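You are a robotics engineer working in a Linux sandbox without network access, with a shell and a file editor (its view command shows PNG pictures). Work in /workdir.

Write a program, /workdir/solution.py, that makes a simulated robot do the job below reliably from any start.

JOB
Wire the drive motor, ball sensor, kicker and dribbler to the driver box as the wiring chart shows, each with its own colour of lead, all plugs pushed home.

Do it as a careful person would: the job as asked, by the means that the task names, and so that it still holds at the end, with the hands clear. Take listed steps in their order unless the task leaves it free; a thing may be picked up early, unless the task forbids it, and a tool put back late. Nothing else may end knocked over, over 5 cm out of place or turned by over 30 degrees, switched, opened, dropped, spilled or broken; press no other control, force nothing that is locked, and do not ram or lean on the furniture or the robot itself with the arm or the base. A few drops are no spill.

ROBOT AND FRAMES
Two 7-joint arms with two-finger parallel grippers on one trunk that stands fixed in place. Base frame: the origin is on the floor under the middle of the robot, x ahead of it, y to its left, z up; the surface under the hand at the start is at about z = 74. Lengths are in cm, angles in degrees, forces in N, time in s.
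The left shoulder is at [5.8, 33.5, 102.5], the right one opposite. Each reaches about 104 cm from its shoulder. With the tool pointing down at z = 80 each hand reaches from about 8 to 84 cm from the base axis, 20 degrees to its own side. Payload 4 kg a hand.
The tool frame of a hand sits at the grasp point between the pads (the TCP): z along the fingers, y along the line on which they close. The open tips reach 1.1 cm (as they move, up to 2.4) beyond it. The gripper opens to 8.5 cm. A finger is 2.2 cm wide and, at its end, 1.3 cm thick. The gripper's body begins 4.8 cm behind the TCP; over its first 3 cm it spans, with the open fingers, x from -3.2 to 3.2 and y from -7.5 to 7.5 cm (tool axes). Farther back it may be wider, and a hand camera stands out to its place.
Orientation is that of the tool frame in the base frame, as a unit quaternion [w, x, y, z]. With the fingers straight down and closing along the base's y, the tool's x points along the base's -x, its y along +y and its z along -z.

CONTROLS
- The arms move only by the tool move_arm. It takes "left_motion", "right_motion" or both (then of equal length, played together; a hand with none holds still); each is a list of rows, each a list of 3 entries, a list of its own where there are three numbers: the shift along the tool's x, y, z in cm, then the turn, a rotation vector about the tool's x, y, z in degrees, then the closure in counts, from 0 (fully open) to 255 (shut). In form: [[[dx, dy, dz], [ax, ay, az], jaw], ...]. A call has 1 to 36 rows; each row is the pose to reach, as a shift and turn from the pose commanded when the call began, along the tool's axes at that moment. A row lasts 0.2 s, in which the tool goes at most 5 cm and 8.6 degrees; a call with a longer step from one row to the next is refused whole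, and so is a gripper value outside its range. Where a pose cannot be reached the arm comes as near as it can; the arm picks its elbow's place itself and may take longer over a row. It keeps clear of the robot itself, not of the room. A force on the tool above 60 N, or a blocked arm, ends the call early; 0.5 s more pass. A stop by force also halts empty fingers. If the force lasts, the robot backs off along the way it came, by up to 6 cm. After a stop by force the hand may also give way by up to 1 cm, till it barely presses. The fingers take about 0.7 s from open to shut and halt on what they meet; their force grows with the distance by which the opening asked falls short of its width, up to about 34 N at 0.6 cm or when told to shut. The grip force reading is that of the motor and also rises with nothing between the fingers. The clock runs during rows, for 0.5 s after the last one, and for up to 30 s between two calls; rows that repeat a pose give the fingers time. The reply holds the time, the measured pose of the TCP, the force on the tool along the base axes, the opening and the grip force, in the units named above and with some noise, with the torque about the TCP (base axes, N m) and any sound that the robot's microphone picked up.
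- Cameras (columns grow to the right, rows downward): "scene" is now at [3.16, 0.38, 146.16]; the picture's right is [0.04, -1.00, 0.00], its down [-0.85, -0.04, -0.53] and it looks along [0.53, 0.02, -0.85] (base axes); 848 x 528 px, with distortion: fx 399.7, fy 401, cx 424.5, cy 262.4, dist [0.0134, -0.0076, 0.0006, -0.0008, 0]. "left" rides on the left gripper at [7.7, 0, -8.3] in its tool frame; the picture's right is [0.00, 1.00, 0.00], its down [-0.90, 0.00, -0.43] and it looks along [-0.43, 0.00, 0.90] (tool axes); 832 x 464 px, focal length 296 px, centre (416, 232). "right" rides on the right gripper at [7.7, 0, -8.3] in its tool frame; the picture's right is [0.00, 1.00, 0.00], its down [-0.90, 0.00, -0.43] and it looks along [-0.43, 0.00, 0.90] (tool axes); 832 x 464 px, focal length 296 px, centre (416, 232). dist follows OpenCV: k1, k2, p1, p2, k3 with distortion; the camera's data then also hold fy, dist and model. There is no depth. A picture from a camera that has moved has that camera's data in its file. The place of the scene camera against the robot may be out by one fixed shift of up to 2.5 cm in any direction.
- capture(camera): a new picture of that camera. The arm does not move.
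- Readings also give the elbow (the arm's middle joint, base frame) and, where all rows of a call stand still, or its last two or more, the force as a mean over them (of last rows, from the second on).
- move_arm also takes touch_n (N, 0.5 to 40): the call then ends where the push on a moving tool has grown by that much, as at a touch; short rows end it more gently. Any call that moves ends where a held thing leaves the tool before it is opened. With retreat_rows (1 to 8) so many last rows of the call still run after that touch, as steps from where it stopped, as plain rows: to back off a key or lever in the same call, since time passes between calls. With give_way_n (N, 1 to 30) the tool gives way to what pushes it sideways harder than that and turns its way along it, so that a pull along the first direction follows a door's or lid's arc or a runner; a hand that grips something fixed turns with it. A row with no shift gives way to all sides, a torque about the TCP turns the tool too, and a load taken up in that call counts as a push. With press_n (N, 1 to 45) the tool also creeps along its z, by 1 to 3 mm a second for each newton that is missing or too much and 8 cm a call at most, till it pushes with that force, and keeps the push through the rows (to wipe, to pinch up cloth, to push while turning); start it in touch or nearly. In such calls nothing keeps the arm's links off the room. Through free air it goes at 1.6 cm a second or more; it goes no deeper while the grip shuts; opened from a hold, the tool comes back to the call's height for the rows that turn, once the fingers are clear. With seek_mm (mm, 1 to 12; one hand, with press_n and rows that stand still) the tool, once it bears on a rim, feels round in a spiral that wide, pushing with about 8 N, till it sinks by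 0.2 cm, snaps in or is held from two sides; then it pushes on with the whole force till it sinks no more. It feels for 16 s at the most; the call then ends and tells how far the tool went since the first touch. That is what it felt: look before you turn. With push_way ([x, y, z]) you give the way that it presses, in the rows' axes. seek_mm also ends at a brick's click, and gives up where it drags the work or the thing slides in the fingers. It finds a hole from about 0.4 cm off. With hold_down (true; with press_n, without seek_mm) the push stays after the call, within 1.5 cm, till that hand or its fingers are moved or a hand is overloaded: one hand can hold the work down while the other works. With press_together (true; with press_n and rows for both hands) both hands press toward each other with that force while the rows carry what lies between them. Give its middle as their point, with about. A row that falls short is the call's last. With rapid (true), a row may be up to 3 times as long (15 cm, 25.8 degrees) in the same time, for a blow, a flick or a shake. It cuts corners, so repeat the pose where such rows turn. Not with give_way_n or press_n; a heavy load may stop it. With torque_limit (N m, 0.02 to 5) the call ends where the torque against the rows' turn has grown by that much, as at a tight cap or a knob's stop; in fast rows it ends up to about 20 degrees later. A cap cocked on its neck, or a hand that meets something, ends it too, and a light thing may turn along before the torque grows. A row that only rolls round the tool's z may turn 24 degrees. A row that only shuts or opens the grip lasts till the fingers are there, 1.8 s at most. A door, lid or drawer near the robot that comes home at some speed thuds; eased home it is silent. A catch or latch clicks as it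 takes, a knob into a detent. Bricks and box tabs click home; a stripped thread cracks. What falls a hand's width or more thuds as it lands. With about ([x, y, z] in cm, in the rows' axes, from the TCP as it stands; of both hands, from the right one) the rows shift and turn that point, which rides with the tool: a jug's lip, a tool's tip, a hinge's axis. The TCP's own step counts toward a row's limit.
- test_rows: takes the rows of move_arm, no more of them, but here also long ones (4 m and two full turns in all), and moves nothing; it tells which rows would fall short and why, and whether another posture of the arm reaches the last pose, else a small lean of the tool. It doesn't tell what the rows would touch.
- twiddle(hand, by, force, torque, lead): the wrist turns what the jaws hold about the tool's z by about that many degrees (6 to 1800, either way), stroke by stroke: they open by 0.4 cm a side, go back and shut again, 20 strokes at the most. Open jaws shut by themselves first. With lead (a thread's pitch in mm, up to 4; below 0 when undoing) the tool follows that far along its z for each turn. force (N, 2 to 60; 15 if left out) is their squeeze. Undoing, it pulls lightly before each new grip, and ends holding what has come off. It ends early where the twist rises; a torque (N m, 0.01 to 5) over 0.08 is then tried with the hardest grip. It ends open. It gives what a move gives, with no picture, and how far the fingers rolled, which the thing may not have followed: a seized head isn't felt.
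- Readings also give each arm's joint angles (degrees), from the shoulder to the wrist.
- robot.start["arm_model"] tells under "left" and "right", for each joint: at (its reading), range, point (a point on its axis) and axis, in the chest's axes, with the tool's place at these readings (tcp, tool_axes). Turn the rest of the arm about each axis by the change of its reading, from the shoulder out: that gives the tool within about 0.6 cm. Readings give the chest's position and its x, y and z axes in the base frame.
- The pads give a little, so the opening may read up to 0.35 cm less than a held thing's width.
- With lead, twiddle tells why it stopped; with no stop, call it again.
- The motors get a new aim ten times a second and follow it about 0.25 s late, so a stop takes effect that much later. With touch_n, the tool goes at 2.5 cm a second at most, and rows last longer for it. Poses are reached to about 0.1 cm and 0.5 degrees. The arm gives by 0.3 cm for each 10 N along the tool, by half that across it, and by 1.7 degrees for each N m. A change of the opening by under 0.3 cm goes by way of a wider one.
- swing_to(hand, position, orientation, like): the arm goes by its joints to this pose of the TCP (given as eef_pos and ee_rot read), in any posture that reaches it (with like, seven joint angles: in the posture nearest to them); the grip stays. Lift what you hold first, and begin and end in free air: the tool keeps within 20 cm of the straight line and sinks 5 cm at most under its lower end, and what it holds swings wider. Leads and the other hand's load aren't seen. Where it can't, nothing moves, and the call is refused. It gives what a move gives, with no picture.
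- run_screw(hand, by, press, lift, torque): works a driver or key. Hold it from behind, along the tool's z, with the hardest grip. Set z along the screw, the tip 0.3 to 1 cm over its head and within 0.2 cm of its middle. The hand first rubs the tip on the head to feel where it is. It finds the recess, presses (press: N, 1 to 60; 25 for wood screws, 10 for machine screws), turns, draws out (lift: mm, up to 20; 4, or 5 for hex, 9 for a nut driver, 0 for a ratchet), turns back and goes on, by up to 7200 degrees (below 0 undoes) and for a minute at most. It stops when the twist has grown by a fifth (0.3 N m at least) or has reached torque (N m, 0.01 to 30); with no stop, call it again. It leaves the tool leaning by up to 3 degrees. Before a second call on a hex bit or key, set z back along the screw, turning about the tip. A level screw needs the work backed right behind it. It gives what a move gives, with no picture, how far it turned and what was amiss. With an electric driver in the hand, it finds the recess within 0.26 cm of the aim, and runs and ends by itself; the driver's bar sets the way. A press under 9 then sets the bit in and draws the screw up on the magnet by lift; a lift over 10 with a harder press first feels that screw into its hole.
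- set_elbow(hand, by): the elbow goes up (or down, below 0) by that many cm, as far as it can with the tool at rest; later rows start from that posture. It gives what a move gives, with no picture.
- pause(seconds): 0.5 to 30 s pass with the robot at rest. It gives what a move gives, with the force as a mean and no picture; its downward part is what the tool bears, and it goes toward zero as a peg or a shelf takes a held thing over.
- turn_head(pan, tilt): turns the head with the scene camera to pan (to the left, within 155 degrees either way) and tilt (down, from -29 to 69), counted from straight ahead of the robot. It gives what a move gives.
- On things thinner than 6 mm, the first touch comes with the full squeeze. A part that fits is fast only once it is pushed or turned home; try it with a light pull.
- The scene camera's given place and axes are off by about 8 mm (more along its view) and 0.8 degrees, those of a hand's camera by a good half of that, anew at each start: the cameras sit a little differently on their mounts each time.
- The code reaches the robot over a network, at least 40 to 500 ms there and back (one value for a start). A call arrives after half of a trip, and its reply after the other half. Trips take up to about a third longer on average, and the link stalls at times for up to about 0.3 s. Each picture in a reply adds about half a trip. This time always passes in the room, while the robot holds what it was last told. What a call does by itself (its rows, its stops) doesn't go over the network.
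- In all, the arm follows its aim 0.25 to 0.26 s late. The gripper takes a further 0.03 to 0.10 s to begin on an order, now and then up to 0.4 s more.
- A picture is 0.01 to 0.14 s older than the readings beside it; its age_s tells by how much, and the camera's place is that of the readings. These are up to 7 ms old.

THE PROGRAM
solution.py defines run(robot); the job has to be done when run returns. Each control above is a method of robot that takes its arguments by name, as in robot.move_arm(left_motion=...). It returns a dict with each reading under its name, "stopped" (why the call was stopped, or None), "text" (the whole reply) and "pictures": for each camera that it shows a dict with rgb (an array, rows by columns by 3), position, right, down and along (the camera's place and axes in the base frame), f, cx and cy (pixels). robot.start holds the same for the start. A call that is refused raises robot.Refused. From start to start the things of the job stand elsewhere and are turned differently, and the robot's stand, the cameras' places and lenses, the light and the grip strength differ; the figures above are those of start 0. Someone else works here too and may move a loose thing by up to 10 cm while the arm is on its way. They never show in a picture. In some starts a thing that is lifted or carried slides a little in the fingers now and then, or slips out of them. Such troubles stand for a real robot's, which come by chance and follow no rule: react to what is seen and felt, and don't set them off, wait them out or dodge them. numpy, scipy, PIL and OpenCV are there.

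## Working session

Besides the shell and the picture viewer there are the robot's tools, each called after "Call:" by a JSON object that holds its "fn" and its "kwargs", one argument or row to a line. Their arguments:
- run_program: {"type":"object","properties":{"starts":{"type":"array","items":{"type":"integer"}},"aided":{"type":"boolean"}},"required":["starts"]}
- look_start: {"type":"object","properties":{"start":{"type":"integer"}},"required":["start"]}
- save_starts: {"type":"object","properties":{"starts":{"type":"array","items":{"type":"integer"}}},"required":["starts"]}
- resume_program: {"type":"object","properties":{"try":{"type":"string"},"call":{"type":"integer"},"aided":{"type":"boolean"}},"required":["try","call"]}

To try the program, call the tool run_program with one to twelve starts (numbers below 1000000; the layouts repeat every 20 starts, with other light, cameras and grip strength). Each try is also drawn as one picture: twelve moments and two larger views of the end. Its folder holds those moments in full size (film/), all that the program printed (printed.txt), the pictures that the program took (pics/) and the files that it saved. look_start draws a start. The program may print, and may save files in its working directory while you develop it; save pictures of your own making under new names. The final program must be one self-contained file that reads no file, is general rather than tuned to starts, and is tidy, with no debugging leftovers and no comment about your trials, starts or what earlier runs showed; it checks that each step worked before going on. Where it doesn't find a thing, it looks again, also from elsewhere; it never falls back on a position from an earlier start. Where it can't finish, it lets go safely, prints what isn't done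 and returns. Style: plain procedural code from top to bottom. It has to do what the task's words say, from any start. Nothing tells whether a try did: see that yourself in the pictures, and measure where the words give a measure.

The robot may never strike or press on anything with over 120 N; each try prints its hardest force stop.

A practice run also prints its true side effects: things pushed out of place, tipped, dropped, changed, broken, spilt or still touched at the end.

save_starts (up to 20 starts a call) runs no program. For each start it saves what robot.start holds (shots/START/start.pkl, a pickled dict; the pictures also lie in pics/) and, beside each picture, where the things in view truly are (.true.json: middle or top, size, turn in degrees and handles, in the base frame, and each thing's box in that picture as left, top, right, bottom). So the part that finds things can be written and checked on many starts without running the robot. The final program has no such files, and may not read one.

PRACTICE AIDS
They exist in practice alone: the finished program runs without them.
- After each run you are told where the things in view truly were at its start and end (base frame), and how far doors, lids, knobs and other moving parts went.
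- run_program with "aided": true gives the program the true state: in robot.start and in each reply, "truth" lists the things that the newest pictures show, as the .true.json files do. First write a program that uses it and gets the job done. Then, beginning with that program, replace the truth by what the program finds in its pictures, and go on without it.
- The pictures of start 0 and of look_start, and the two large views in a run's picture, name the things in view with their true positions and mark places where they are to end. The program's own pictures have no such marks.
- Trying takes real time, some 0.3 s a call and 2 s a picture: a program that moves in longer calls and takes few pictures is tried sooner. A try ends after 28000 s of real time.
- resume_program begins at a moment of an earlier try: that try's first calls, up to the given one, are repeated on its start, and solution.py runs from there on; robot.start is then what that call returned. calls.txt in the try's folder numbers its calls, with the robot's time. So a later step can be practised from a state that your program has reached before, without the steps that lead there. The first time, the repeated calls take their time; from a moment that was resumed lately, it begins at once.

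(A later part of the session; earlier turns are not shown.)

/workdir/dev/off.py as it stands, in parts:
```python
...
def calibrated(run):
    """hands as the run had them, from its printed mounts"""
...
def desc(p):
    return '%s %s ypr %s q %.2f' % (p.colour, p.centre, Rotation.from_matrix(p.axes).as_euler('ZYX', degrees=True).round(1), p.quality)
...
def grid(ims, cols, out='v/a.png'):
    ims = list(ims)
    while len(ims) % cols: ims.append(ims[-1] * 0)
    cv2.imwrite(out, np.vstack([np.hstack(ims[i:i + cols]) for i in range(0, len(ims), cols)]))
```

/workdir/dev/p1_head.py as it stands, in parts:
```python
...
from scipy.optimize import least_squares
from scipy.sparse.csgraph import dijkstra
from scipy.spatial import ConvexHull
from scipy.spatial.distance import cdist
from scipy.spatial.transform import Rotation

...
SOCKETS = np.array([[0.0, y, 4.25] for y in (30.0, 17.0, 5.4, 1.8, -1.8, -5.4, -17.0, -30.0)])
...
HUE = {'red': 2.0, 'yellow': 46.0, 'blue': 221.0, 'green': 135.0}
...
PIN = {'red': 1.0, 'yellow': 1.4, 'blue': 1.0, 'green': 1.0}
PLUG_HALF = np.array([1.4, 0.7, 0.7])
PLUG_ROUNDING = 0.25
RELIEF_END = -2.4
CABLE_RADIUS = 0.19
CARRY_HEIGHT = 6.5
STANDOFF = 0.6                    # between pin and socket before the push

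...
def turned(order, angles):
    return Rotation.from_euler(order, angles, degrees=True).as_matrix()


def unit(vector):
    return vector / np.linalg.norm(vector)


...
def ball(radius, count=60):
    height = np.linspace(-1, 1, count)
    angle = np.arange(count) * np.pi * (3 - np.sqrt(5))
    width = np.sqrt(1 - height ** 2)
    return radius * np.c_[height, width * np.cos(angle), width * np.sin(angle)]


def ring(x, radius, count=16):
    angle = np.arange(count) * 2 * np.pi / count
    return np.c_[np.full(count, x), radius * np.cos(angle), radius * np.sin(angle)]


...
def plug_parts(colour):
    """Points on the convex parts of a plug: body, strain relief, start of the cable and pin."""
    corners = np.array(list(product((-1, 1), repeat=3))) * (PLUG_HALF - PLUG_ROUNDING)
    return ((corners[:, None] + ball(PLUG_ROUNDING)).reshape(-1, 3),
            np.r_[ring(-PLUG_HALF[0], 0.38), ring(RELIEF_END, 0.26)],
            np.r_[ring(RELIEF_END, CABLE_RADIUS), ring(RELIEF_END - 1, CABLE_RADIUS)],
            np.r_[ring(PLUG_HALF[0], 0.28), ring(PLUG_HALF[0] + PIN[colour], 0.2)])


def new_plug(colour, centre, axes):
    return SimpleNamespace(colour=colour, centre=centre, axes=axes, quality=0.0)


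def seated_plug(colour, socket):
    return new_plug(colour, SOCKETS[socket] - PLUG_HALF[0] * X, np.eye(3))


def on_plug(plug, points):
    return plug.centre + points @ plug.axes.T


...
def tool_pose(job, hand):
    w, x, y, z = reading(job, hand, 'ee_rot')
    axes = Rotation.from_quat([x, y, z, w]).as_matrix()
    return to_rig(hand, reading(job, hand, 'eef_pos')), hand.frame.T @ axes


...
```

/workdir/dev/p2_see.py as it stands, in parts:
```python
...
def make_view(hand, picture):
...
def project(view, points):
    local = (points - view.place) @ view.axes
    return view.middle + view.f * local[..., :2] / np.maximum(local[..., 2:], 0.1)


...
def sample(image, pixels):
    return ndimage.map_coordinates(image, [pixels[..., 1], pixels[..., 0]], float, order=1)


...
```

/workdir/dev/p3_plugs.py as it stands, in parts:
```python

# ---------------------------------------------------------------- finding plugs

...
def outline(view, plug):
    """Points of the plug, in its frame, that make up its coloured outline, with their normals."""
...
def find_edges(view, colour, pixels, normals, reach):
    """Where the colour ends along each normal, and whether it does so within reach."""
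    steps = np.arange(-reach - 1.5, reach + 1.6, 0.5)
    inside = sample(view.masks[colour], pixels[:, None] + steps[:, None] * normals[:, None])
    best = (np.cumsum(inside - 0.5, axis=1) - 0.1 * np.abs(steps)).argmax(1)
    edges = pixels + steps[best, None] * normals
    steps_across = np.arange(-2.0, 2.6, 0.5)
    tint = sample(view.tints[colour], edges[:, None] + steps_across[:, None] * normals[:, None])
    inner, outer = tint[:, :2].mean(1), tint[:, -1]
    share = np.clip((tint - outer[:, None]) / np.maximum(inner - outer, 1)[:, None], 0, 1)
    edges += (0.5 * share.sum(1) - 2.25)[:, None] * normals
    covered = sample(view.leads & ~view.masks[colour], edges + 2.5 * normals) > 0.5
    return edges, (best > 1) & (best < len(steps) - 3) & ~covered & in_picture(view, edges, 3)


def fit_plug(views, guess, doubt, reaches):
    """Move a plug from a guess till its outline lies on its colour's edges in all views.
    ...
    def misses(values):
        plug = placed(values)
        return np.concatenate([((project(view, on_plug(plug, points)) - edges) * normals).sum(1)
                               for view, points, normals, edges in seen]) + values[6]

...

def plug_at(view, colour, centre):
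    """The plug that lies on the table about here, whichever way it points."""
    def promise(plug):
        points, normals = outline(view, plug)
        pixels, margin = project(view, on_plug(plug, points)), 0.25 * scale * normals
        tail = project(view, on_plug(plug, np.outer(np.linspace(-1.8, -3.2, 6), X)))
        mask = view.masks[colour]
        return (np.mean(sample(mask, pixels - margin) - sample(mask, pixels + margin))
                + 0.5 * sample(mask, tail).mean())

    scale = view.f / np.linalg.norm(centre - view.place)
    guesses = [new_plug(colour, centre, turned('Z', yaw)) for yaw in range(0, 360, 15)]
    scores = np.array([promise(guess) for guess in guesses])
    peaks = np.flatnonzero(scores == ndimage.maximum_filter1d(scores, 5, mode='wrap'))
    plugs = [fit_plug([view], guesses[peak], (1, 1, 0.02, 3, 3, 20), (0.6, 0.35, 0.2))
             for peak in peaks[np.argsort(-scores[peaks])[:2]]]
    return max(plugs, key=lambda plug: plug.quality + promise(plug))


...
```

Call:
{"fn": "resume_program", "kwargs": {
  "try": "011_start6",
  "call": 111
}}

```text
start 6: the program ran to its end; ended at 349 s after 63 calls; force stops 0; side effects: tr yellow lead a is still touched; picture: runs/012_start6/film.png
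truly, at the start (base frame, cm): red lead middle [35.0, 26.3, 74.3]; red plug middle [25.0, 18.0, 74.7], turned -152.0 degrees; red plug middle [29.1, 14.8, 74.7], turned 37.0 degrees; yellow lead middle [34.9, -13.2, 74.4]; yellow plug middle [40.3, -1.1, 74.7], turned -45.0 degrees; yellow plug middle [44.5, -4.2, 74.7], turned -38.0 degrees; blue lead middle [30.7, 13.9, 74.3]; blue plug middle [29.2, 0.9, 74.7], turned 114.0 degrees; blue plug middle [34.3, 2.0, 74.7], turned 13.0 degrees; green lead middle [29.1, -24.3, 74.3]; green plug middle [24.9, -12.0, 74.7], turned 174.0 degrees; green plug middle [30.1, -11.3, 74.7], turned 108.0 degrees; wiring chart middle [72.5, 4.3, 87.3], turned -99.0 degrees
truly, at the end (base frame, cm): red lead middle [35.0, 26.4, 74.3]; red plug middle [25.0, 18.1, 74.7], turned -92.0 degrees; red plug middle [29.1, 14.8, 74.7], turned 43.0 degrees; yellow lead middle [35.2, 5.2, 76.0]; yellow plug middle [45.6, 17.0, 78.1], turned -1.0 degrees; yellow plug middle [47.8, -5.4, 78.3], turned 26.0 degrees; blue lead middle [31.1, 14.1, 74.3]; blue plug middle [32.4, 2.2, 74.7], turned 180.0 degrees; blue plug middle [34.3, 2.0, 74.7], turned 21.0 degrees; green lead middle [35.6, -6.3, 74.3]; green plug middle [22.5, -11.1, 74.7], turned -20.0 degrees; green plug middle [25.9, 6.0, 74.7], turned 150.0 degrees; wiring chart middle [72.5, 4.3, 87.3], turned -99.0 degrees
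.26] [0.31, 2.06, -0.24] [-2.1, 1.0, -0.2] 272.9
  #     relieved [-1.37, 0.42, 0.26] [0.31, 2.06, -0.24] [-2.1, 1.0, -0.2] 272.9
  # G at [-2.08, 0.15, 0.11] [0.08, 2.75, -0.12] [-0.3, -0.5, -0.2] 275.5
  #     pushed [-1.32, 0.19, 0.23] [-0.03, -1.83, 0.11] [-12.3, 3.7, -1.0] 282.1
  #     relieved [-1.34, -0.01, 0.31] [-0.49, -1.03, -0.23] [-4.5, 1.1, -1.1] 284.1
  # S at [-2.02, 0.21, 0.15] [-0.26, 2.75, -0.11] [-0.1, 0.1, -0.3] 286.5
  # stopped 34 stopped in row 3 (right hand): it sank and bears again, or is held from two sides; the commanded pose is now t
  # 34 heard: snap
stopped in row 3 (right hand): it sank and bears again, or is held from two sides; the commanded pose is now the measured one
  #     pushed [0.02, -0.06, -0.01] [0.43, -1.26, -0.11] [-7.71, -0.56, 0.62] 294.7
  #     relieved [0.02, -0.06, -0.01] [0.43, -1.26, -0.11] [-7.71, -0.56, 0.62] 294.7
  # 35 heard: pop
  # Q at [-2.04, 0.17, 0.13] [-0.14, 2.64, 0.0] [-0.2, 0.3, -0.8] 297.9
head pan, tilt: [9.1, 62.8]
  #     pushed [-1.32, 0.33, 0.19] [0.31, 0.46, -0.35] [-13.74, -2.62, 1.71] 301.9
  #     relieved [-1.35, 0.15, 0.2] [-0.38, 1.49, -0.22] [-3.7, 0.1, -0.1] 303.9
  # P at [-2.01, -0.21, -0.13] [-0.03, 2.41, -0.11] [0.7, 0.0, 0.0] 306.3
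  #     pushed [-0.42, -0.06, -0.15] [0.54, 1.49, -0.24] [-13.9, -1.5, -0.6] 312.9
  #     relieved [-0.42, -0.04, -0.19] [0.2, 2.29, -0.0] [-4.9, -0.8, 0.7] 314.9
  # G at [-1.99, -0.12, -0.22] [0.08, 2.75, -0.12] [-0.1, 0.2, 0.3] 317.9
  #     pushed [-0.23, -0.06, -0.12] [0.2, 1.15, -0.23] [-6.9, 2.7, -0.7] 324.5
  #     relieved [-0.24, -0.04, -0.13] [-0.03, 1.38, -0.34] [-2.3, 0.8, -1.3] 326.5
  # S at [-2.01, -0.12, -0.1] [-0.15, 2.75, -0.11] [-0.5, -0.3, -0.3] 331.6
  # stopped 56 stopped in row 3 (right hand): it sank and bears again, or is held from two sides; the commanded pose is now t
  # 56 heard: snap
stopped in row 3 (right hand): it sank and bears again, or is held from two sides; the commanded pose is now the measured one
  #     pushed [0.01, -0.05, -0.02] [-0.02, -1.95, -0.46] [-7.6, -0.41, -0.07] 337.1
  #     relieved [0.01, -0.05, -0.02] [-0.02, -1.95, -0.46] [-7.6, -0.41, -0.07] 337.1
  # 57 heard: pop
  # Q at [-2.05, -0.19, -0.22] [-0.14, 2.75, 0.0] [-0.3, 0.4, -0.7] 340.4
  # 60 heard: snap
heard: snap
  #     pushed [-0.04, -0.07, -0.15] [0.31, 1.37, -0.35] [-9.36, -1.8, 1.2] 344.1
  #     relieved [-0.03, -0.06, -0.17] [-0.15, 1.95, -0.34] [-4.3, -2.5, 1.1] 346.1
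  # 63 heard: pop
Not done: x.
  # wall 201 cpu 2
```

```bash
cd /workdir; cut -c1-150 runs/012_start6/printed.txt | head -24
```

```text
  # P at [-2.03, 0.03, -0.04] [0.31, 2.64, -0.01] [0.1, -0.1, -0.2] 222.4
  #     pushed [-0.19, -0.04, -0.15] [0.54, 1.49, -0.35] [-12.0, -3.9, 1.3] 229.0
  #     relieved [-0.14, -0.04, -0.17] [0.31, 2.06, -0.24] [-5.1, -2.5, -1.5] 231.1
  # G at [-2.07, -0.05, -0.04] [0.31, 2.64, -0.01] [-0.1, 0.7, -0.3] 235.0
  # 8 heard: snap
  #     pushed [-0.05, -0.06, -0.11] [0.2, 0.69, 0.23] [-2.6, 4.7, -3.6] 241.7
  #     relieved [-0.04, -0.04, -0.12] [-0.14, 0.8, 0.0] [-0.9, 1.9, 1.1] 243.7
  # 11 heard: pop
  # S at [-2.06, -0.03, 0.0] [-0.37, 2.86, 0.12] [0.8, -0.8, -0.2] 248.0
  # stopped 15 stopped in row 3 (right hand): it sank and bears again, or is held from two sides; the commanded pose is now t
  # 15 heard: snap
stopped in row 3 (right hand): it sank and bears again, or is held from two sides; the commanded pose is now the measured one
  #     pushed [0.03, -0.03, 0.01] [-0.24, -1.83, -1.38] [-7.28, -1.69, 0.37] 253.4
  #     relieved [0.03, -0.03, 0.01] [-0.24, -1.83, -1.38] [-7.28, -1.69, 0.37] 253.4
  # 16 heard: pop
  # Q at [-1.96, -0.01, 0.02] [-0.04, 2.86, -0.23] [0.4, 0.2, 0.1] 258.4
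  # 20 heard: snap
heard: snap
  #     pushed [-0.06, -0.04, -0.14] [0.2, 1.15, -0.23] [-9.52, -2.08, 0.99] 262.2
  #     relieved [-0.02, -0.03, -0.15] [-0.03, 1.6, -0.11] [-2.7, 2.2, -0.4] 264.2
  # 23 heard: pop
  # P at [-2.02, 0.2, 0.17] [0.2, 2.86, -0.01] [-0.1, 0.1, -0.5] 267.6
  # stopped 25 stopped in row 24 (right hand): the force on the tool changed by as much as was asked; the commanded pose now 
  #     pushed [-1.37, 0.42, 0.26] [0.31, 2.06, -0.24] [-2.1, 1.0, -0.2] 272.9
```

```bash
cd /workdir; cat > /tmp/shape.py <<'E'
exec(open('/workdir/dev/off.py').read())
import re
items=[]
for s in (0,2,4,5,6,7):
    run=f'011_start{s}'
    hands,log,pics=calibrated(run)
    k=None
    for l in open(f'runs/{run}/printed.txt'):
        if '# pic' in l: k=int(l.split()[2])
        if 'plug to socket' in l: colour=l.split()[0]; sock=int(l.split()[4])
        v=[float(x) for x in re.findall(r'-?\d+\.?\d*',l)]
        if ('# closer' in l or '# close ' in l) and v[6]>0.93:
            view=make_view(hands[pics[k].cam],pics[k].pic)
            p=new_plug(colour,np.r_[v[:2],0.7],turned('Z',v[3])); items.append((l.split()[1],view,p))
        if '# seat' in l and v[7]>0.95:
            view=make_view(hands[pics[k].cam],pics[k].pic); items.append(('seat',view,seated_plug(colour,sock)))
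data=[]
for kind,view,p in items:
    p=fit_plug([view],p,(0.3,0.3,0.003,0.1,0.1,3),(0.3,0.15,0.1))
    pts,n=outline(view,p); scale=view.f/np.linalg.norm(p.centre-view.place)
    e,f=find_edges(view,p.colour,project(view,on_plug(p,pts)),n,0.15*scale)
    data.append((kind,view,p,pts[f],n[f],e[f],scale))
import pickle
for col in list(HUE):
    D=[d for d in data if d[2].colour==col]
    def res(x):
        half,r,off,r1,r2=x[:3],x[3],x[4],x[5],x[6]; out=[]
        for i,(kind,view,p,pts,n,e,scale) in enumerate(D):
            body=pts[:,0]>=-1.401
            S=np.clip(pts/(PLUG_HALF-PLUG_ROUNDING),-1,1); U=(pts-S*(PLUG_HALF-PLUG_ROUNDING))/PLUG_ROUNDING
            q=S*(half-r)+U*r
            t=(-1.4-pts[:,0]); rad=np.maximum(np.linalg.norm(pts[:,1:],axis=1),1e-6)
            q2=np.c_[pts[:,0],pts[:,1:]/rad[:,None]*(r1+(r2-r1)*t)[:,None]]
            q=np.where(body[:,None],q,q2)
            v=x[7+3*i:10+3*i]
            pp=new_plug(col,p.centre+[v[0],v[1],0],p.axes@turned('Z',v[2]))
            out.append(((project(view,on_plug(pp,q))-e)*n).sum(1)+off)
        return np.concatenate(out)
    x0=np.r_[PLUG_HALF,PLUG_ROUNDING,0,0.38,0.26,np.zeros(3*len(D))]
    r=least_squares(res,x0,loss='soft_l1',f_scale=0.3)
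    print(col,len(D),r.x[:7].round(3),np.abs(res(x0)).mean().round(3),np.abs(res(r.x)).mean().round(3), 'seat x',np.mean([d[2].centre[0]+r.x[7+3*i] for i,d in enumerate(D) if d[0]=='seat']).round(3))
E
time python3 /tmp/shape.py
```

```text
red 28 [ 1.48  0.76  0.77  0.4  -1.14  0.48  0.32] 0.487 0.196 seat x -1.372
yellow 29 [ 1.46  0.75  0.77  0.38 -0.92  0.47  0.31] 0.404 0.201 seat x -1.377
blue 29 [ 1.47  0.75  0.75  0.38 -1.07  0.47  0.32] 0.53 0.185 seat x -1.391
green 20 [ 1.47  0.76  0.77  0.4  -1.29  0.48  0.32] 0.582 0.197 seat x -1.367
real	0m51.999s
user	0m53.744s
sys	0m3.460s
```

```bash
cd /workdir; cat > /tmp/shape2.py <<'E'
exec(open('/workdir/dev/off.py').read())
import re
items=[]; holds=[]
for s in (0,2,4,5,6,7):
    run=f'011_start{s}'
    hands,log,pics=calibrated(run)
    k=None; first=False
    for l in open(f'runs/{run}/printed.txt'):
        if '# pic' in l: k=int(l.split()[2])
        if 'plug to socket' in l: colour=l.split()[0]; sock=int(l.split()[4]); first=True
        v=[float(x) for x in re.findall(r'-?\d+\.?\d*',l)]
        if '# closer' in l and v[6]>0.93:
            views=[make_view(hands[pics[j].cam],pics[j].pic) for j in (k-1,k)]
            p=new_plug(colour,np.r_[v[:2],0.7],turned('Z',v[3])); items.append((views,p)); last=p
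        elif '# closer' in l: last=None
        if '# hold' in l and first and last is not None and v[4]>0.9:
            first=False; h=hands[pics[k].cam]
            tcp,axes=tool_pose(SimpleNamespace(now=pics[k].now),h)
            p=new_plug(colour,last.centre+axes[:,1]*((tcp-last.centre)@axes[:,1]),last.axes)
            holds.append((make_view(h,pics[k].pic),p))
items=items[::2]
print(len(items),len(holds))
src=open('dev/p3_plugs.py').read()
for half,r,off,rel in (((1.4,.7,.7),.25,0,(.38,.26)),((1.4,.7,.7),.33,0,(.4,.26)),((1.42,.72,.72),.36,-.4,(.44,.29)),((1.4,.7,.7),.33,-.3,(.42,.28)),((1.47,.76,.76),.39,-1.1,(.48,.32))):
    PLUG_HALF=np.array(half); PLUG_ROUNDING=r
    exec(src.replace('+ values[6]',f'+ values[6]+({off})'))
    def plug_parts(colour):
        corners = np.array(list(product((-1, 1), repeat=3))) * (PLUG_HALF - PLUG_ROUNDING)
        return ((corners[:, None] + ball(PLUG_ROUNDING,120)).reshape(-1, 3),
            np.r_[ring(-PLUG_HALF[0], rel[0]), ring(RELIEF_END, rel[1])],
            np.r_[ring(RELIEF_END, CABLE_RADIUS), ring(RELIEF_END - 1, CABLE_RADIUS)],
            np.r_[ring(PLUG_HALF[0], 0.28), ring(PLUG_HALF[0] + PIN[colour], 0.2)])
    a=[]
    for views,p in items:
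        q=fit_plug(views,p,(0.5,0.5,0.4,15,10,6),(0.25,0.15,0.1)); e=Rotation.from_matrix(q.axes).as_euler('ZYX',degrees=True)
        a.append([q.centre[2],e[1],abs(e[2]),q.quality])
    b=[]
    for view,p in holds:
        q=fit_plug([view],p,(0.3,0.03,0.3,0.5,6,0.5),(0.4,0.2,0.1)); e=Rotation.from_matrix(p.axes.T@q.axes).as_euler('ZYX',degrees=True)
        b.append(np.r_[(q.centre-p.centre)@p.axes,e[1],q.quality])
    print(half,r,off,'table',np.mean(a,0),np.std(a,0),'hand',np.mean(b,0),np.std(b,0))
E
time python3 /tmp/shape2.py
```

```text
19 31
(1.4, 0.7, 0.7) 0.25 0 table [0.65 0.8  3.54 0.97] [0.08 0.88 0.91 0.02] hand [ 0.1  -0.   -0.14  0.65  0.69] [0.08 0.02 0.09 1.2  0.44]
(1.4, 0.7, 0.7) 0.33 0 table [ 0.69 -0.34  2.68  1.  ] [0.07 0.66 1.39 0.01] hand [ 0.04 -0.   -0.07 -1.47  0.7 ] [0.06 0.02 0.06 1.29 0.44]
(1.42, 0.72, 0.72) 0.36 -0.4 table [ 0.71 -0.39  2.04  1.  ] [0.07 0.56 1.32 0.01] hand [ 0.04 -0.   -0.06 -1.21  0.7 ] [0.06 0.02 0.06 1.24 0.44]
(1.4, 0.7, 0.7) 0.33 -0.3 table [ 0.71 -0.41  2.    1.  ] [0.07 0.62 1.52 0.01] hand [ 0.   -0.   -0.02 -1.05  0.7 ] [0.07 0.02 0.04 1.19 0.44]
(1.47, 0.76, 0.76) 0.39 -1.1 table [ 0.69 -0.03  1.69  0.94] [0.07 0.61 1.4  0.09] hand [ 0.08 -0.   -0.11 -0.92  0.69] [0.06 0.02 0.08 1.17 0.43]
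real	0m32.928s
user	0m30.930s
sys	0m2.535s
```

```bash
cd /workdir; python3 - <<'E'
import re
s=open('dev/p1_head.py').read()
s=s.replace('PLUG_ROUNDING = 0.25','PLUG_ROUNDING = 0.33').replace('ball(PLUG_ROUNDING))','ball(PLUG_ROUNDING, 120))').replace('ring(-PLUG_HALF[0], 0.38), ring(RELIEF_END, 0.26)','ring(-PLUG_HALF[0], 0.42), ring(RELIEF_END, 0.28)')
open('dev/p1_head.py','w').write(s)
s=open('dev/p3_plugs.py').read()
s=s.replace("edges += (0.5 * share.sum(1) - 2.25)[:, None] * normals","edges += (0.5 * share.sum(1) - 1.95)[:, None] * normals")
open('dev/p3_plugs.py','w').write(s)
t=open('/tmp/shape2.py').read().split("items=items[::2]")[0]+'''
for view,p in holds:
    q=fit_plug([view],p,(0.3,0.03,0.3,0.5,6,0.5),(0.4,0.2,0.1)); e=Rotation.from_matrix(p.axes.T@q.axes).as_euler('ZYX',degrees=True)
    print(p.colour,np.r_[(q.centre-p.centre)@p.axes,e[1],q.quality],project(view,p.centre))
'''
exec(t)
E
```

```text
yellow [-0.05 -0.01 -0.01 -1.41  0.98] [411.21 283.83]
green [-0.   -0.    0.09 -0.2   0.02] [412.91 138.06]
green [-0.05 -0.01 -0.07 -1.49  0.96] [411.36 287.36]
red [ 0.03 -0.04 -0.07 -3.07  0.98] [426.04 299.09]
yellow [-0.08 -0.04  0.01  1.27  0.93] [409.74 315.46]
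blue [-0.   -0.   -0.08 -0.26  0.02] [422.54 214.35]
blue [-0.03  0.05 -0.03 -2.53  1.  ] [422.97 314.13]
red [-0.1   0.02  0.03 -0.18  1.  ] [423.88 309.41]
yellow [ 0.15  0.   -0.04 -0.6   0.03] [415.42 132.36]
yellow [-0.03  0.   -0.03 -0.55  1.  ] [416.14 294.92]
blue [-0.01 -0.   -0.01 -1.4   1.  ] [409.93 297.07]
blue [ 0.06 -0.01 -0.06 -2.7   1.  ] [410.12 305.76]
red [-0.01  0.03 -0.03 -0.78  0.94] [409.2  299.54]
red [-0.01 -0.02 -0.02 -1.39  1.  ] [410.29 295.71]
green [ 0.07 -0.02 -0.11 -2.09  1.  ] [410.39 299.43]
yellow [0. 0. 0. 0. 0.] [415.48  64.19]
blue [ 0.01 -0.   -0.03 -1.81  1.  ] [428.49 286.88]
blue [ 0.06 -0.02 -0.09 -2.55  1.  ] [428.97 284.98]
red [-0.   -0.   -0.04 -2.05  1.  ] [428.45 287.19]
green [-0.06 -0.03 -0.05 -0.17  0.94] [416.17 297.09]
yellow [0. 0. 0. 0. 0.] [ 417.56 -510.21]
yellow [ 0.24  0.    0.06 -1.01  0.05] [413.3  231.34]
yellow [-0.03  0.03 -0.04 -3.33  0.98] [412.88 299.48]
yellow [-0.    0.02 -0.03 -2.47  1.  ] [413.25 302.7 ]
green [ 0.09 -0.   -0.06 -2.01  1.  ] [414.1  297.89]
red [-0.    0.01 -0.02 -1.18  1.  ] [413.46 302.02]
yellow [0. 0. 0. 0. 0.] [418.02  81.97]
blue [-0.1  -0.02  0.07  1.16  0.91] [423.36 293.51]
red [0. 0. 0. 0. 0.] [ 431.98 -466.06]
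red [0. 0. 0. 0. 0.] [  441.95 -1174.99]
blue [-0.01  0.    0.04  0.26  0.92] [423.94 278.53]
```

```bash
cd /workdir; cp -r dev /tmp/dev_v1; python3 - <<'E'
s=open('dev/p3_plugs.py').read()
head=s[:s.index('def plug_at(')]
head=head.replace('# ---------------------------------------------------------------- finding plugs','# ---------------------------------------------------------------- measuring a plug')
new=head+'''def seated(views, colour, socket):
    """The plug that stands in this socket, fully or not, or None."""
    plug = fit_plug(views, seated_plug(colour, socket), (0.6, 0.05, 0.03, 12, 1.5, 1.5),
                    (0.9, 0.4, 0.2, 0.12))
    off_line = np.linalg.norm((plug.centre - SOCKETS[socket])[1:])
    return plug if plug.quality > 0.4 and off_line < 0.25 and plug.centre[0] > -2.7 else None


def stands_out(plug):
    return -PLUG_HALF[0] - plug.centre[0]


# ---------------------------------------------------------------- mapping the leads

def mark_leads(view):
    """For each colour, the pixels along its middle and how deep every pixel lies inside it."""
    hidden = view.leads | (view.grey < 0.45 * np.percentile(view.grey, 75))
    view.spines, view.depths = {}, {}
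    for colour, mask in view.masks.items():
        blobs, _ = ndimage.label(mask, np.ones((3, 3)))
        mask = mask & (np.bincount(blobs.ravel()) > 10)[blobs]
        inner, outer = (cv2.distanceTransform(side.astype(np.uint8), cv2.DIST_L2, 0)
                        for side in (mask, ~mask))
        depth = ndimage.gaussian_filter(np.where(mask, inner, 1 - np.minimum(outer, 50)), 0.8)
        bend = ndimage.laplace(depth)
        near = mask & (bend < -0.3)
        steps = -np.array(np.gradient(depth))[::-1, near].T / bend[near, None]
        view.spines[colour] = (np.argwhere(near)[:, ::-1] + steps)[np.abs(steps).max(1) < 0.6]
        view.depths[colour] = np.where(hidden, np.maximum(depth, 0.3), depth)
    return view


def depth_inside(view, colour, points):
    """How far inside this colour the points show; next to nothing where they are hidden."""
    distance = (points - view.place) @ view.axes[:, 2]
    return sample(view.depths[colour], project(view, points)) * distance / view.f


def lead_balls(views, colour):
    """Centre and radius of balls strung along a lead, each at the height that suits all views."""
    heights = np.r_[CABLE_RADIUS, np.arange(0.3, 9.0, 0.08)]
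    balls = []
    for view in views:
        pixels = view.spines[colour]
        rays = np.c_[(pixels - view.middle) / view.f, np.ones(len(pixels))] @ view.axes.T
        rays = rays[rays[:, 2] < -0.3]
        points = view.place + ((heights - view.place[2]) / rays[:, 2:])[..., None] * rays[:, None]
        radii = depth_inside(view, colour, points)
        misses = sum(np.clip(radii + 0.1 - depth_inside(other, colour, points), 0, 0.8)
                     for other in views if other is not view)
        best = np.arange(len(points)), (misses + 0.012 * heights).argmin(1)
        balls.append(np.c_[points[best], radii[best]][misses[best] < 0.3 * (len(views) - 1)])
    balls = np.vstack(balls)
    return balls[balls[:, 0] < 0.3]


def within(plug, points, half):
    return np.all(np.abs((points[:, :3] - plug.centre) @ plug.axes) < half, axis=1)


def likeliest_plug(views, colour, centres):
    """The plug, at one of these centres and pointing any way, that the views bear out best."""
    solid = [(x, y, 0) for x in (-1, -0.5, 0, 0.5, 1) for y in (-0.35, 0.35)]
    solid += [(x, 0, 0) for x in (-1.7, -2.0, -2.3, -2.6, -3.0)]
    around = [(x, side * y, 0) for side in (-1, 1) for x, y in
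              ((-2.1, 0.8), (-1, 1.1), (0, 1.1), (1, 1.1), (1.8, 0.4), (2.1, 0.05))]
    turns = turned('Z', np.arange(0, 360, 15)[:, None])
    points = centres[:, None, None] + np.array(solid + around) @ turns.transpose(0, 2, 1)
    filled = np.clip([depth_inside(view, colour, points) / 0.15 for view in views], -1, 1)
    scores = (filled[..., :len(solid)].mean((0, 3)) - 0.6 * filled[..., len(solid):].min(0).mean(2))
    place, turn = np.unravel_index(scores.argmax(), scores.shape)
    return fit_plug(views, new_plug(colour, centres[place], turns[turn]), (0.5, 0.5, 0.4, 10, 10, 12),
                    (0.6, 0.35, 0.2, 0.15))


def loose_plugs(views, colour, balls, known):
    """The plugs of a lead, sought where it is thick, other than those known already."""
    steps = 0.5 * np.array(list(product((-1, 0, 1), (-1, 0, 1), [0])))
    centres = (balls[balls[:, 3] > 0.45, None, :3] + steps).reshape(-1, 3)
    centres[:, 2] = np.maximum(centres[:, 2], PLUG_HALF[2])
    centres = np.unique(np.round(centres / 0.35), axis=0) * 0.35
    plugs = list(known)
    while len(plugs) < 2:
        for plug in plugs:
            centres = centres[~within(plug, centres, (2.5, 1.1, 1.3))]
        if not len(centres):
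            break
        plugs.append(likeliest_plug(views, colour, centres))
    return plugs[len(known):]


def plug_balls(plug):
    corner = PLUG_HALF - PLUG_ROUNDING
    centres = list(product(np.linspace(-corner[0], corner[0], 6), *np.outer(corner[1:], (-1, 1))))
    centres += [(x, 0, 0) for x in (-2.0, -1.6, 1.6, PLUG_HALF[0] + PIN[plug.colour] - 0.3)]
    return np.c_[on_plug(plug, np.array(centres)), np.full(len(centres), PLUG_ROUNDING)]


def cable_balls(balls, plugs):
    """A lead's balls without those of its plugs, tidied to the cable's known thickness."""
    for plug in plugs:
        if plug.quality > CLEARLY_SEEN:
            balls = balls[~within(plug, balls, (2.0, 0.85, 1.2))]
    balls = balls.copy()
    balls[balls[:, 3] < 0.4, 3] = CABLE_RADIUS
    balls[balls[:, 2] < 0.45, 2] = CABLE_RADIUS
    return balls


def map_table(views, wiring):
    """The plug in each socket, the loose plugs and the cables, as these views show them."""
    scene = SimpleNamespace(views=views, seats={}, loose=[], cables={})
    for colour, sockets in wiring.items():
        balls = lead_balls(views, colour)
        seats = {socket: plug for socket in sockets if (plug := seated(views, colour, socket))}
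        loose = loose_plugs(views, colour, balls, seats.values())
        scene.seats.update(seats)
        scene.loose += loose
        scene.cables[colour] = cable_balls(balls, [*seats.values(), *loose])
    return scene


def cable_path(plug, balls):
    """Points along the cable, a good centimetre apart, from a plug onwards."""
    path, way = [on_plug(plug, RELIEF_END * X)], -plug.axes[:, 0]
    while len(balls) and len(path) < 36:
        offsets = balls[:, :3] - path[-1]
        distance = np.linalg.norm(offsets, axis=1) + 1e-9
        cost = distance + 5 * (1 - offsets @ way / distance) + 9 * (distance < 1)
        if cost.min() > 3.6:
            break
        close = np.linalg.norm(offsets - offsets[cost.argmin()], axis=1) < 0.5
        way = unit(offsets[close].mean(0))
        path.append(balls[close, :3].mean(0))
    return np.array(path)


def obstacles(scene, but_plug=None, but_cable=None):
    """The balls of all leads, but for one plug and for the cable of a colour along some points."""
    balls = [plug_balls(plug) for plug in [*scene.seats.values(), *scene.loose]
             if plug is not but_plug and plug.quality > CLEARLY_SEEN]
    for colour, cable in scene.cables.items():
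        if but_cable and colour == but_cable[0] and len(cable):
            cable = cable[distance_to_path(cable[:, :3], but_cable[1]) > 0.6]
        balls.append(cable)
    return np.vstack(balls)


def distance_to_path(points, path):
    fine = np.linspace(path[:-1], path[1:], 5).reshape(-1, 3) if len(path) > 1 else path
    return KDTree(fine * [1, 1, 0.6]).query(points * [1, 1, 0.6])[0]
'''
open('dev/p3_plugs.py','w').write(new)
s=open('dev/p1_head.py').read()
s=s.replace('''from scipy.sparse.csgraph import dijkstra
from scipy.spatial import ConvexHull
from scipy.spatial.distance import cdist
''','''from scipy.spatial import ConvexHull, KDTree
''').replace("CARRY_HEIGHT = 6.5\n","CLEARLY_SEEN = 0.5                # the share of a plug's outline that has to show\nCARRY_HEIGHT = 6.5\n")
open('dev/p1_head.py','w').write(s)
E
cat >> dev/off.py <<'E'
WIRING={'red': [0, 3], 'yellow': [1, 5], 'blue': [2, 6], 'green': [4, 7]}
BGR={'red':(0,0,220),'yellow':(0,170,220),'blue':(220,80,0),'green':(0,150,0)}
def plot_scene(scene,k=9,paths=True,extra=()):
    """top view and view along x"""
    W,H=int(90*k),int(36*k); im=np.full((H+int(9*k),W,3),255,np.uint8)
    top=lambda p:(int((45-p[1])*k),int((2-p[0])*k)); side=lambda p:(int((45-p[1])*k),int(H+(8.5-p[2])*k))
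    cv2.line(im,top((0,35)),top((0,-35)),(120,120,120)); cv2.line(im,side((0,45,0)),side((0,-45,0)),(120,120,120))
    for c,b in scene.cables.items():
        for q in b:
            cv2.circle(im,top(q),max(int(q[3]*k),1),BGR[c],-1 if q[3]<.3 else 1); cv2.circle(im,side(q),1,BGR[c],-1)
    for p in [*scene.seats.values(),*scene.loose]:
        box=on_plug(p,np.array([[-1.4,-.7,0],[1.4,-.7,0],[2.3,0,0],[1.4,.7,0],[-1.4,.7,0]]))
        cv2.polylines(im,[np.array([top(q) for q in box])],True,BGR[p.colour],2 if p.quality>.5 else 1); cv2.circle(im,side(p.centre),int(.7*k),BGR[p.colour],1)
    if paths:
        for p in scene.loose:
            cv2.polylines(im,[np.array([top(q) for q in cable_path(p,scene.cables[p.colour])])+2],False,(0,0,0),1)
    for a,b in extra: cv2.arrowedLine(im,top(a),top(b),(255,0,255),1,tipLength=.05)
    return im
E
cat > /tmp/t9.py <<'E'
exec(open('/workdir/dev/off.py').read())
import time
ims=[]
for run,ks in (('011_start0',(39,40,41)),('011_start6',(61,62,63)),('011_start5',(45,46,47))):
    hands,log,pics=calibrated(run)
    t=time.time()
    views=[mark_leads(make_view(hands[pics[k].cam],pics[k].pic)) for k in ks]; t1=time.time()
    scene=map_table(views,WIRING); print(run,t1-t,time.time()-t1)
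    for s,p in scene.seats.items(): print('  seat',s,desc(p))
    for p in scene.loose: print('  ',desc(p),len(cable_path(p,scene.cables[p.colour])))
    a=plot_scene(scene); b=cv2.resize(pics[ks[2]].pic['rgb'][::-1,::-1,::-1],(726,a.shape[0]))
    ims.append(np.hstack([a,b]))
grid(ims,1)
E
python3 /tmp/t9.py
```

```text
011_start0 0.8597900867462158 1.4996957778930664
  seat 1 yellow [-1.41 17.    4.26] ypr [ 0.2 -0.5 -5.5] q 0.97
  seat 5 yellow [-1.42 -5.38  4.25] ypr [-0.6 -0.3 -5.5] q 0.80
  seat 4 green [-1.36 -1.84  4.29] ypr [ 1.   1.9 -2.2] q 0.75
  seat 7 green [ -1.36 -30.05   4.28] ypr [-0.1  0.2 -5.3] q 0.53
   red [-22.98   5.26   0.68] ypr [-86.9  -0.2   0.1] q 0.94 36
   red [-17.79   5.53   0.7 ] ypr [-86.6  -0.7   1.5] q 1.00 36
   blue [-7.61  7.07  0.74] ypr [-73.5  -1.4   2.1] q 0.88 8
   blue [-2.65  8.58  0.72] ypr [-72.7  -0.6   1.9] q 1.00 5
011_start6 0.6963872909545898 1.1189913749694824
  seat 3 red [-1.37  1.83  4.25] ypr [ 0.2 -0.7  0.3] q 0.98
  seat 1 yellow [-1.36 16.98  4.27] ypr [ 0.8 -0.3  2.3] q 0.97
  seat 5 yellow [-1.37 -5.42  4.25] ypr [0.5 0.2 0.8] q 0.64
  seat 4 green [-1.34 -1.8   4.26] ypr [0.2 0.2 0.4] q 0.79
   blue [-11.47   6.32   0.72] ypr [-80.3   1.3  -1. ] q 0.49 34
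   blue [-12.11   6.31   0.95] ypr [137.1  -2.8  -0.9] q 0.18 1
011_start5 0.6993651390075684 1.908484935760498
  seat 5 yellow [-1.43 -5.39  4.25] ypr [0.3 0.2 3.4] q 0.54
  seat 6 blue [ -1.4  -17.01   4.26] ypr [0.4 0.5 0.4] q 0.46
   red [-17.79  -2.47   0.77] ypr [-130.     1.6    2. ] q 0.50 36
   yellow [-19.69  -9.     0.89] ypr [83.   1.8  3.5] q 0.52 27
   green [-20.19  -5.93   0.94] ypr [74.7  3.2  4.4] q 0.50 36
```

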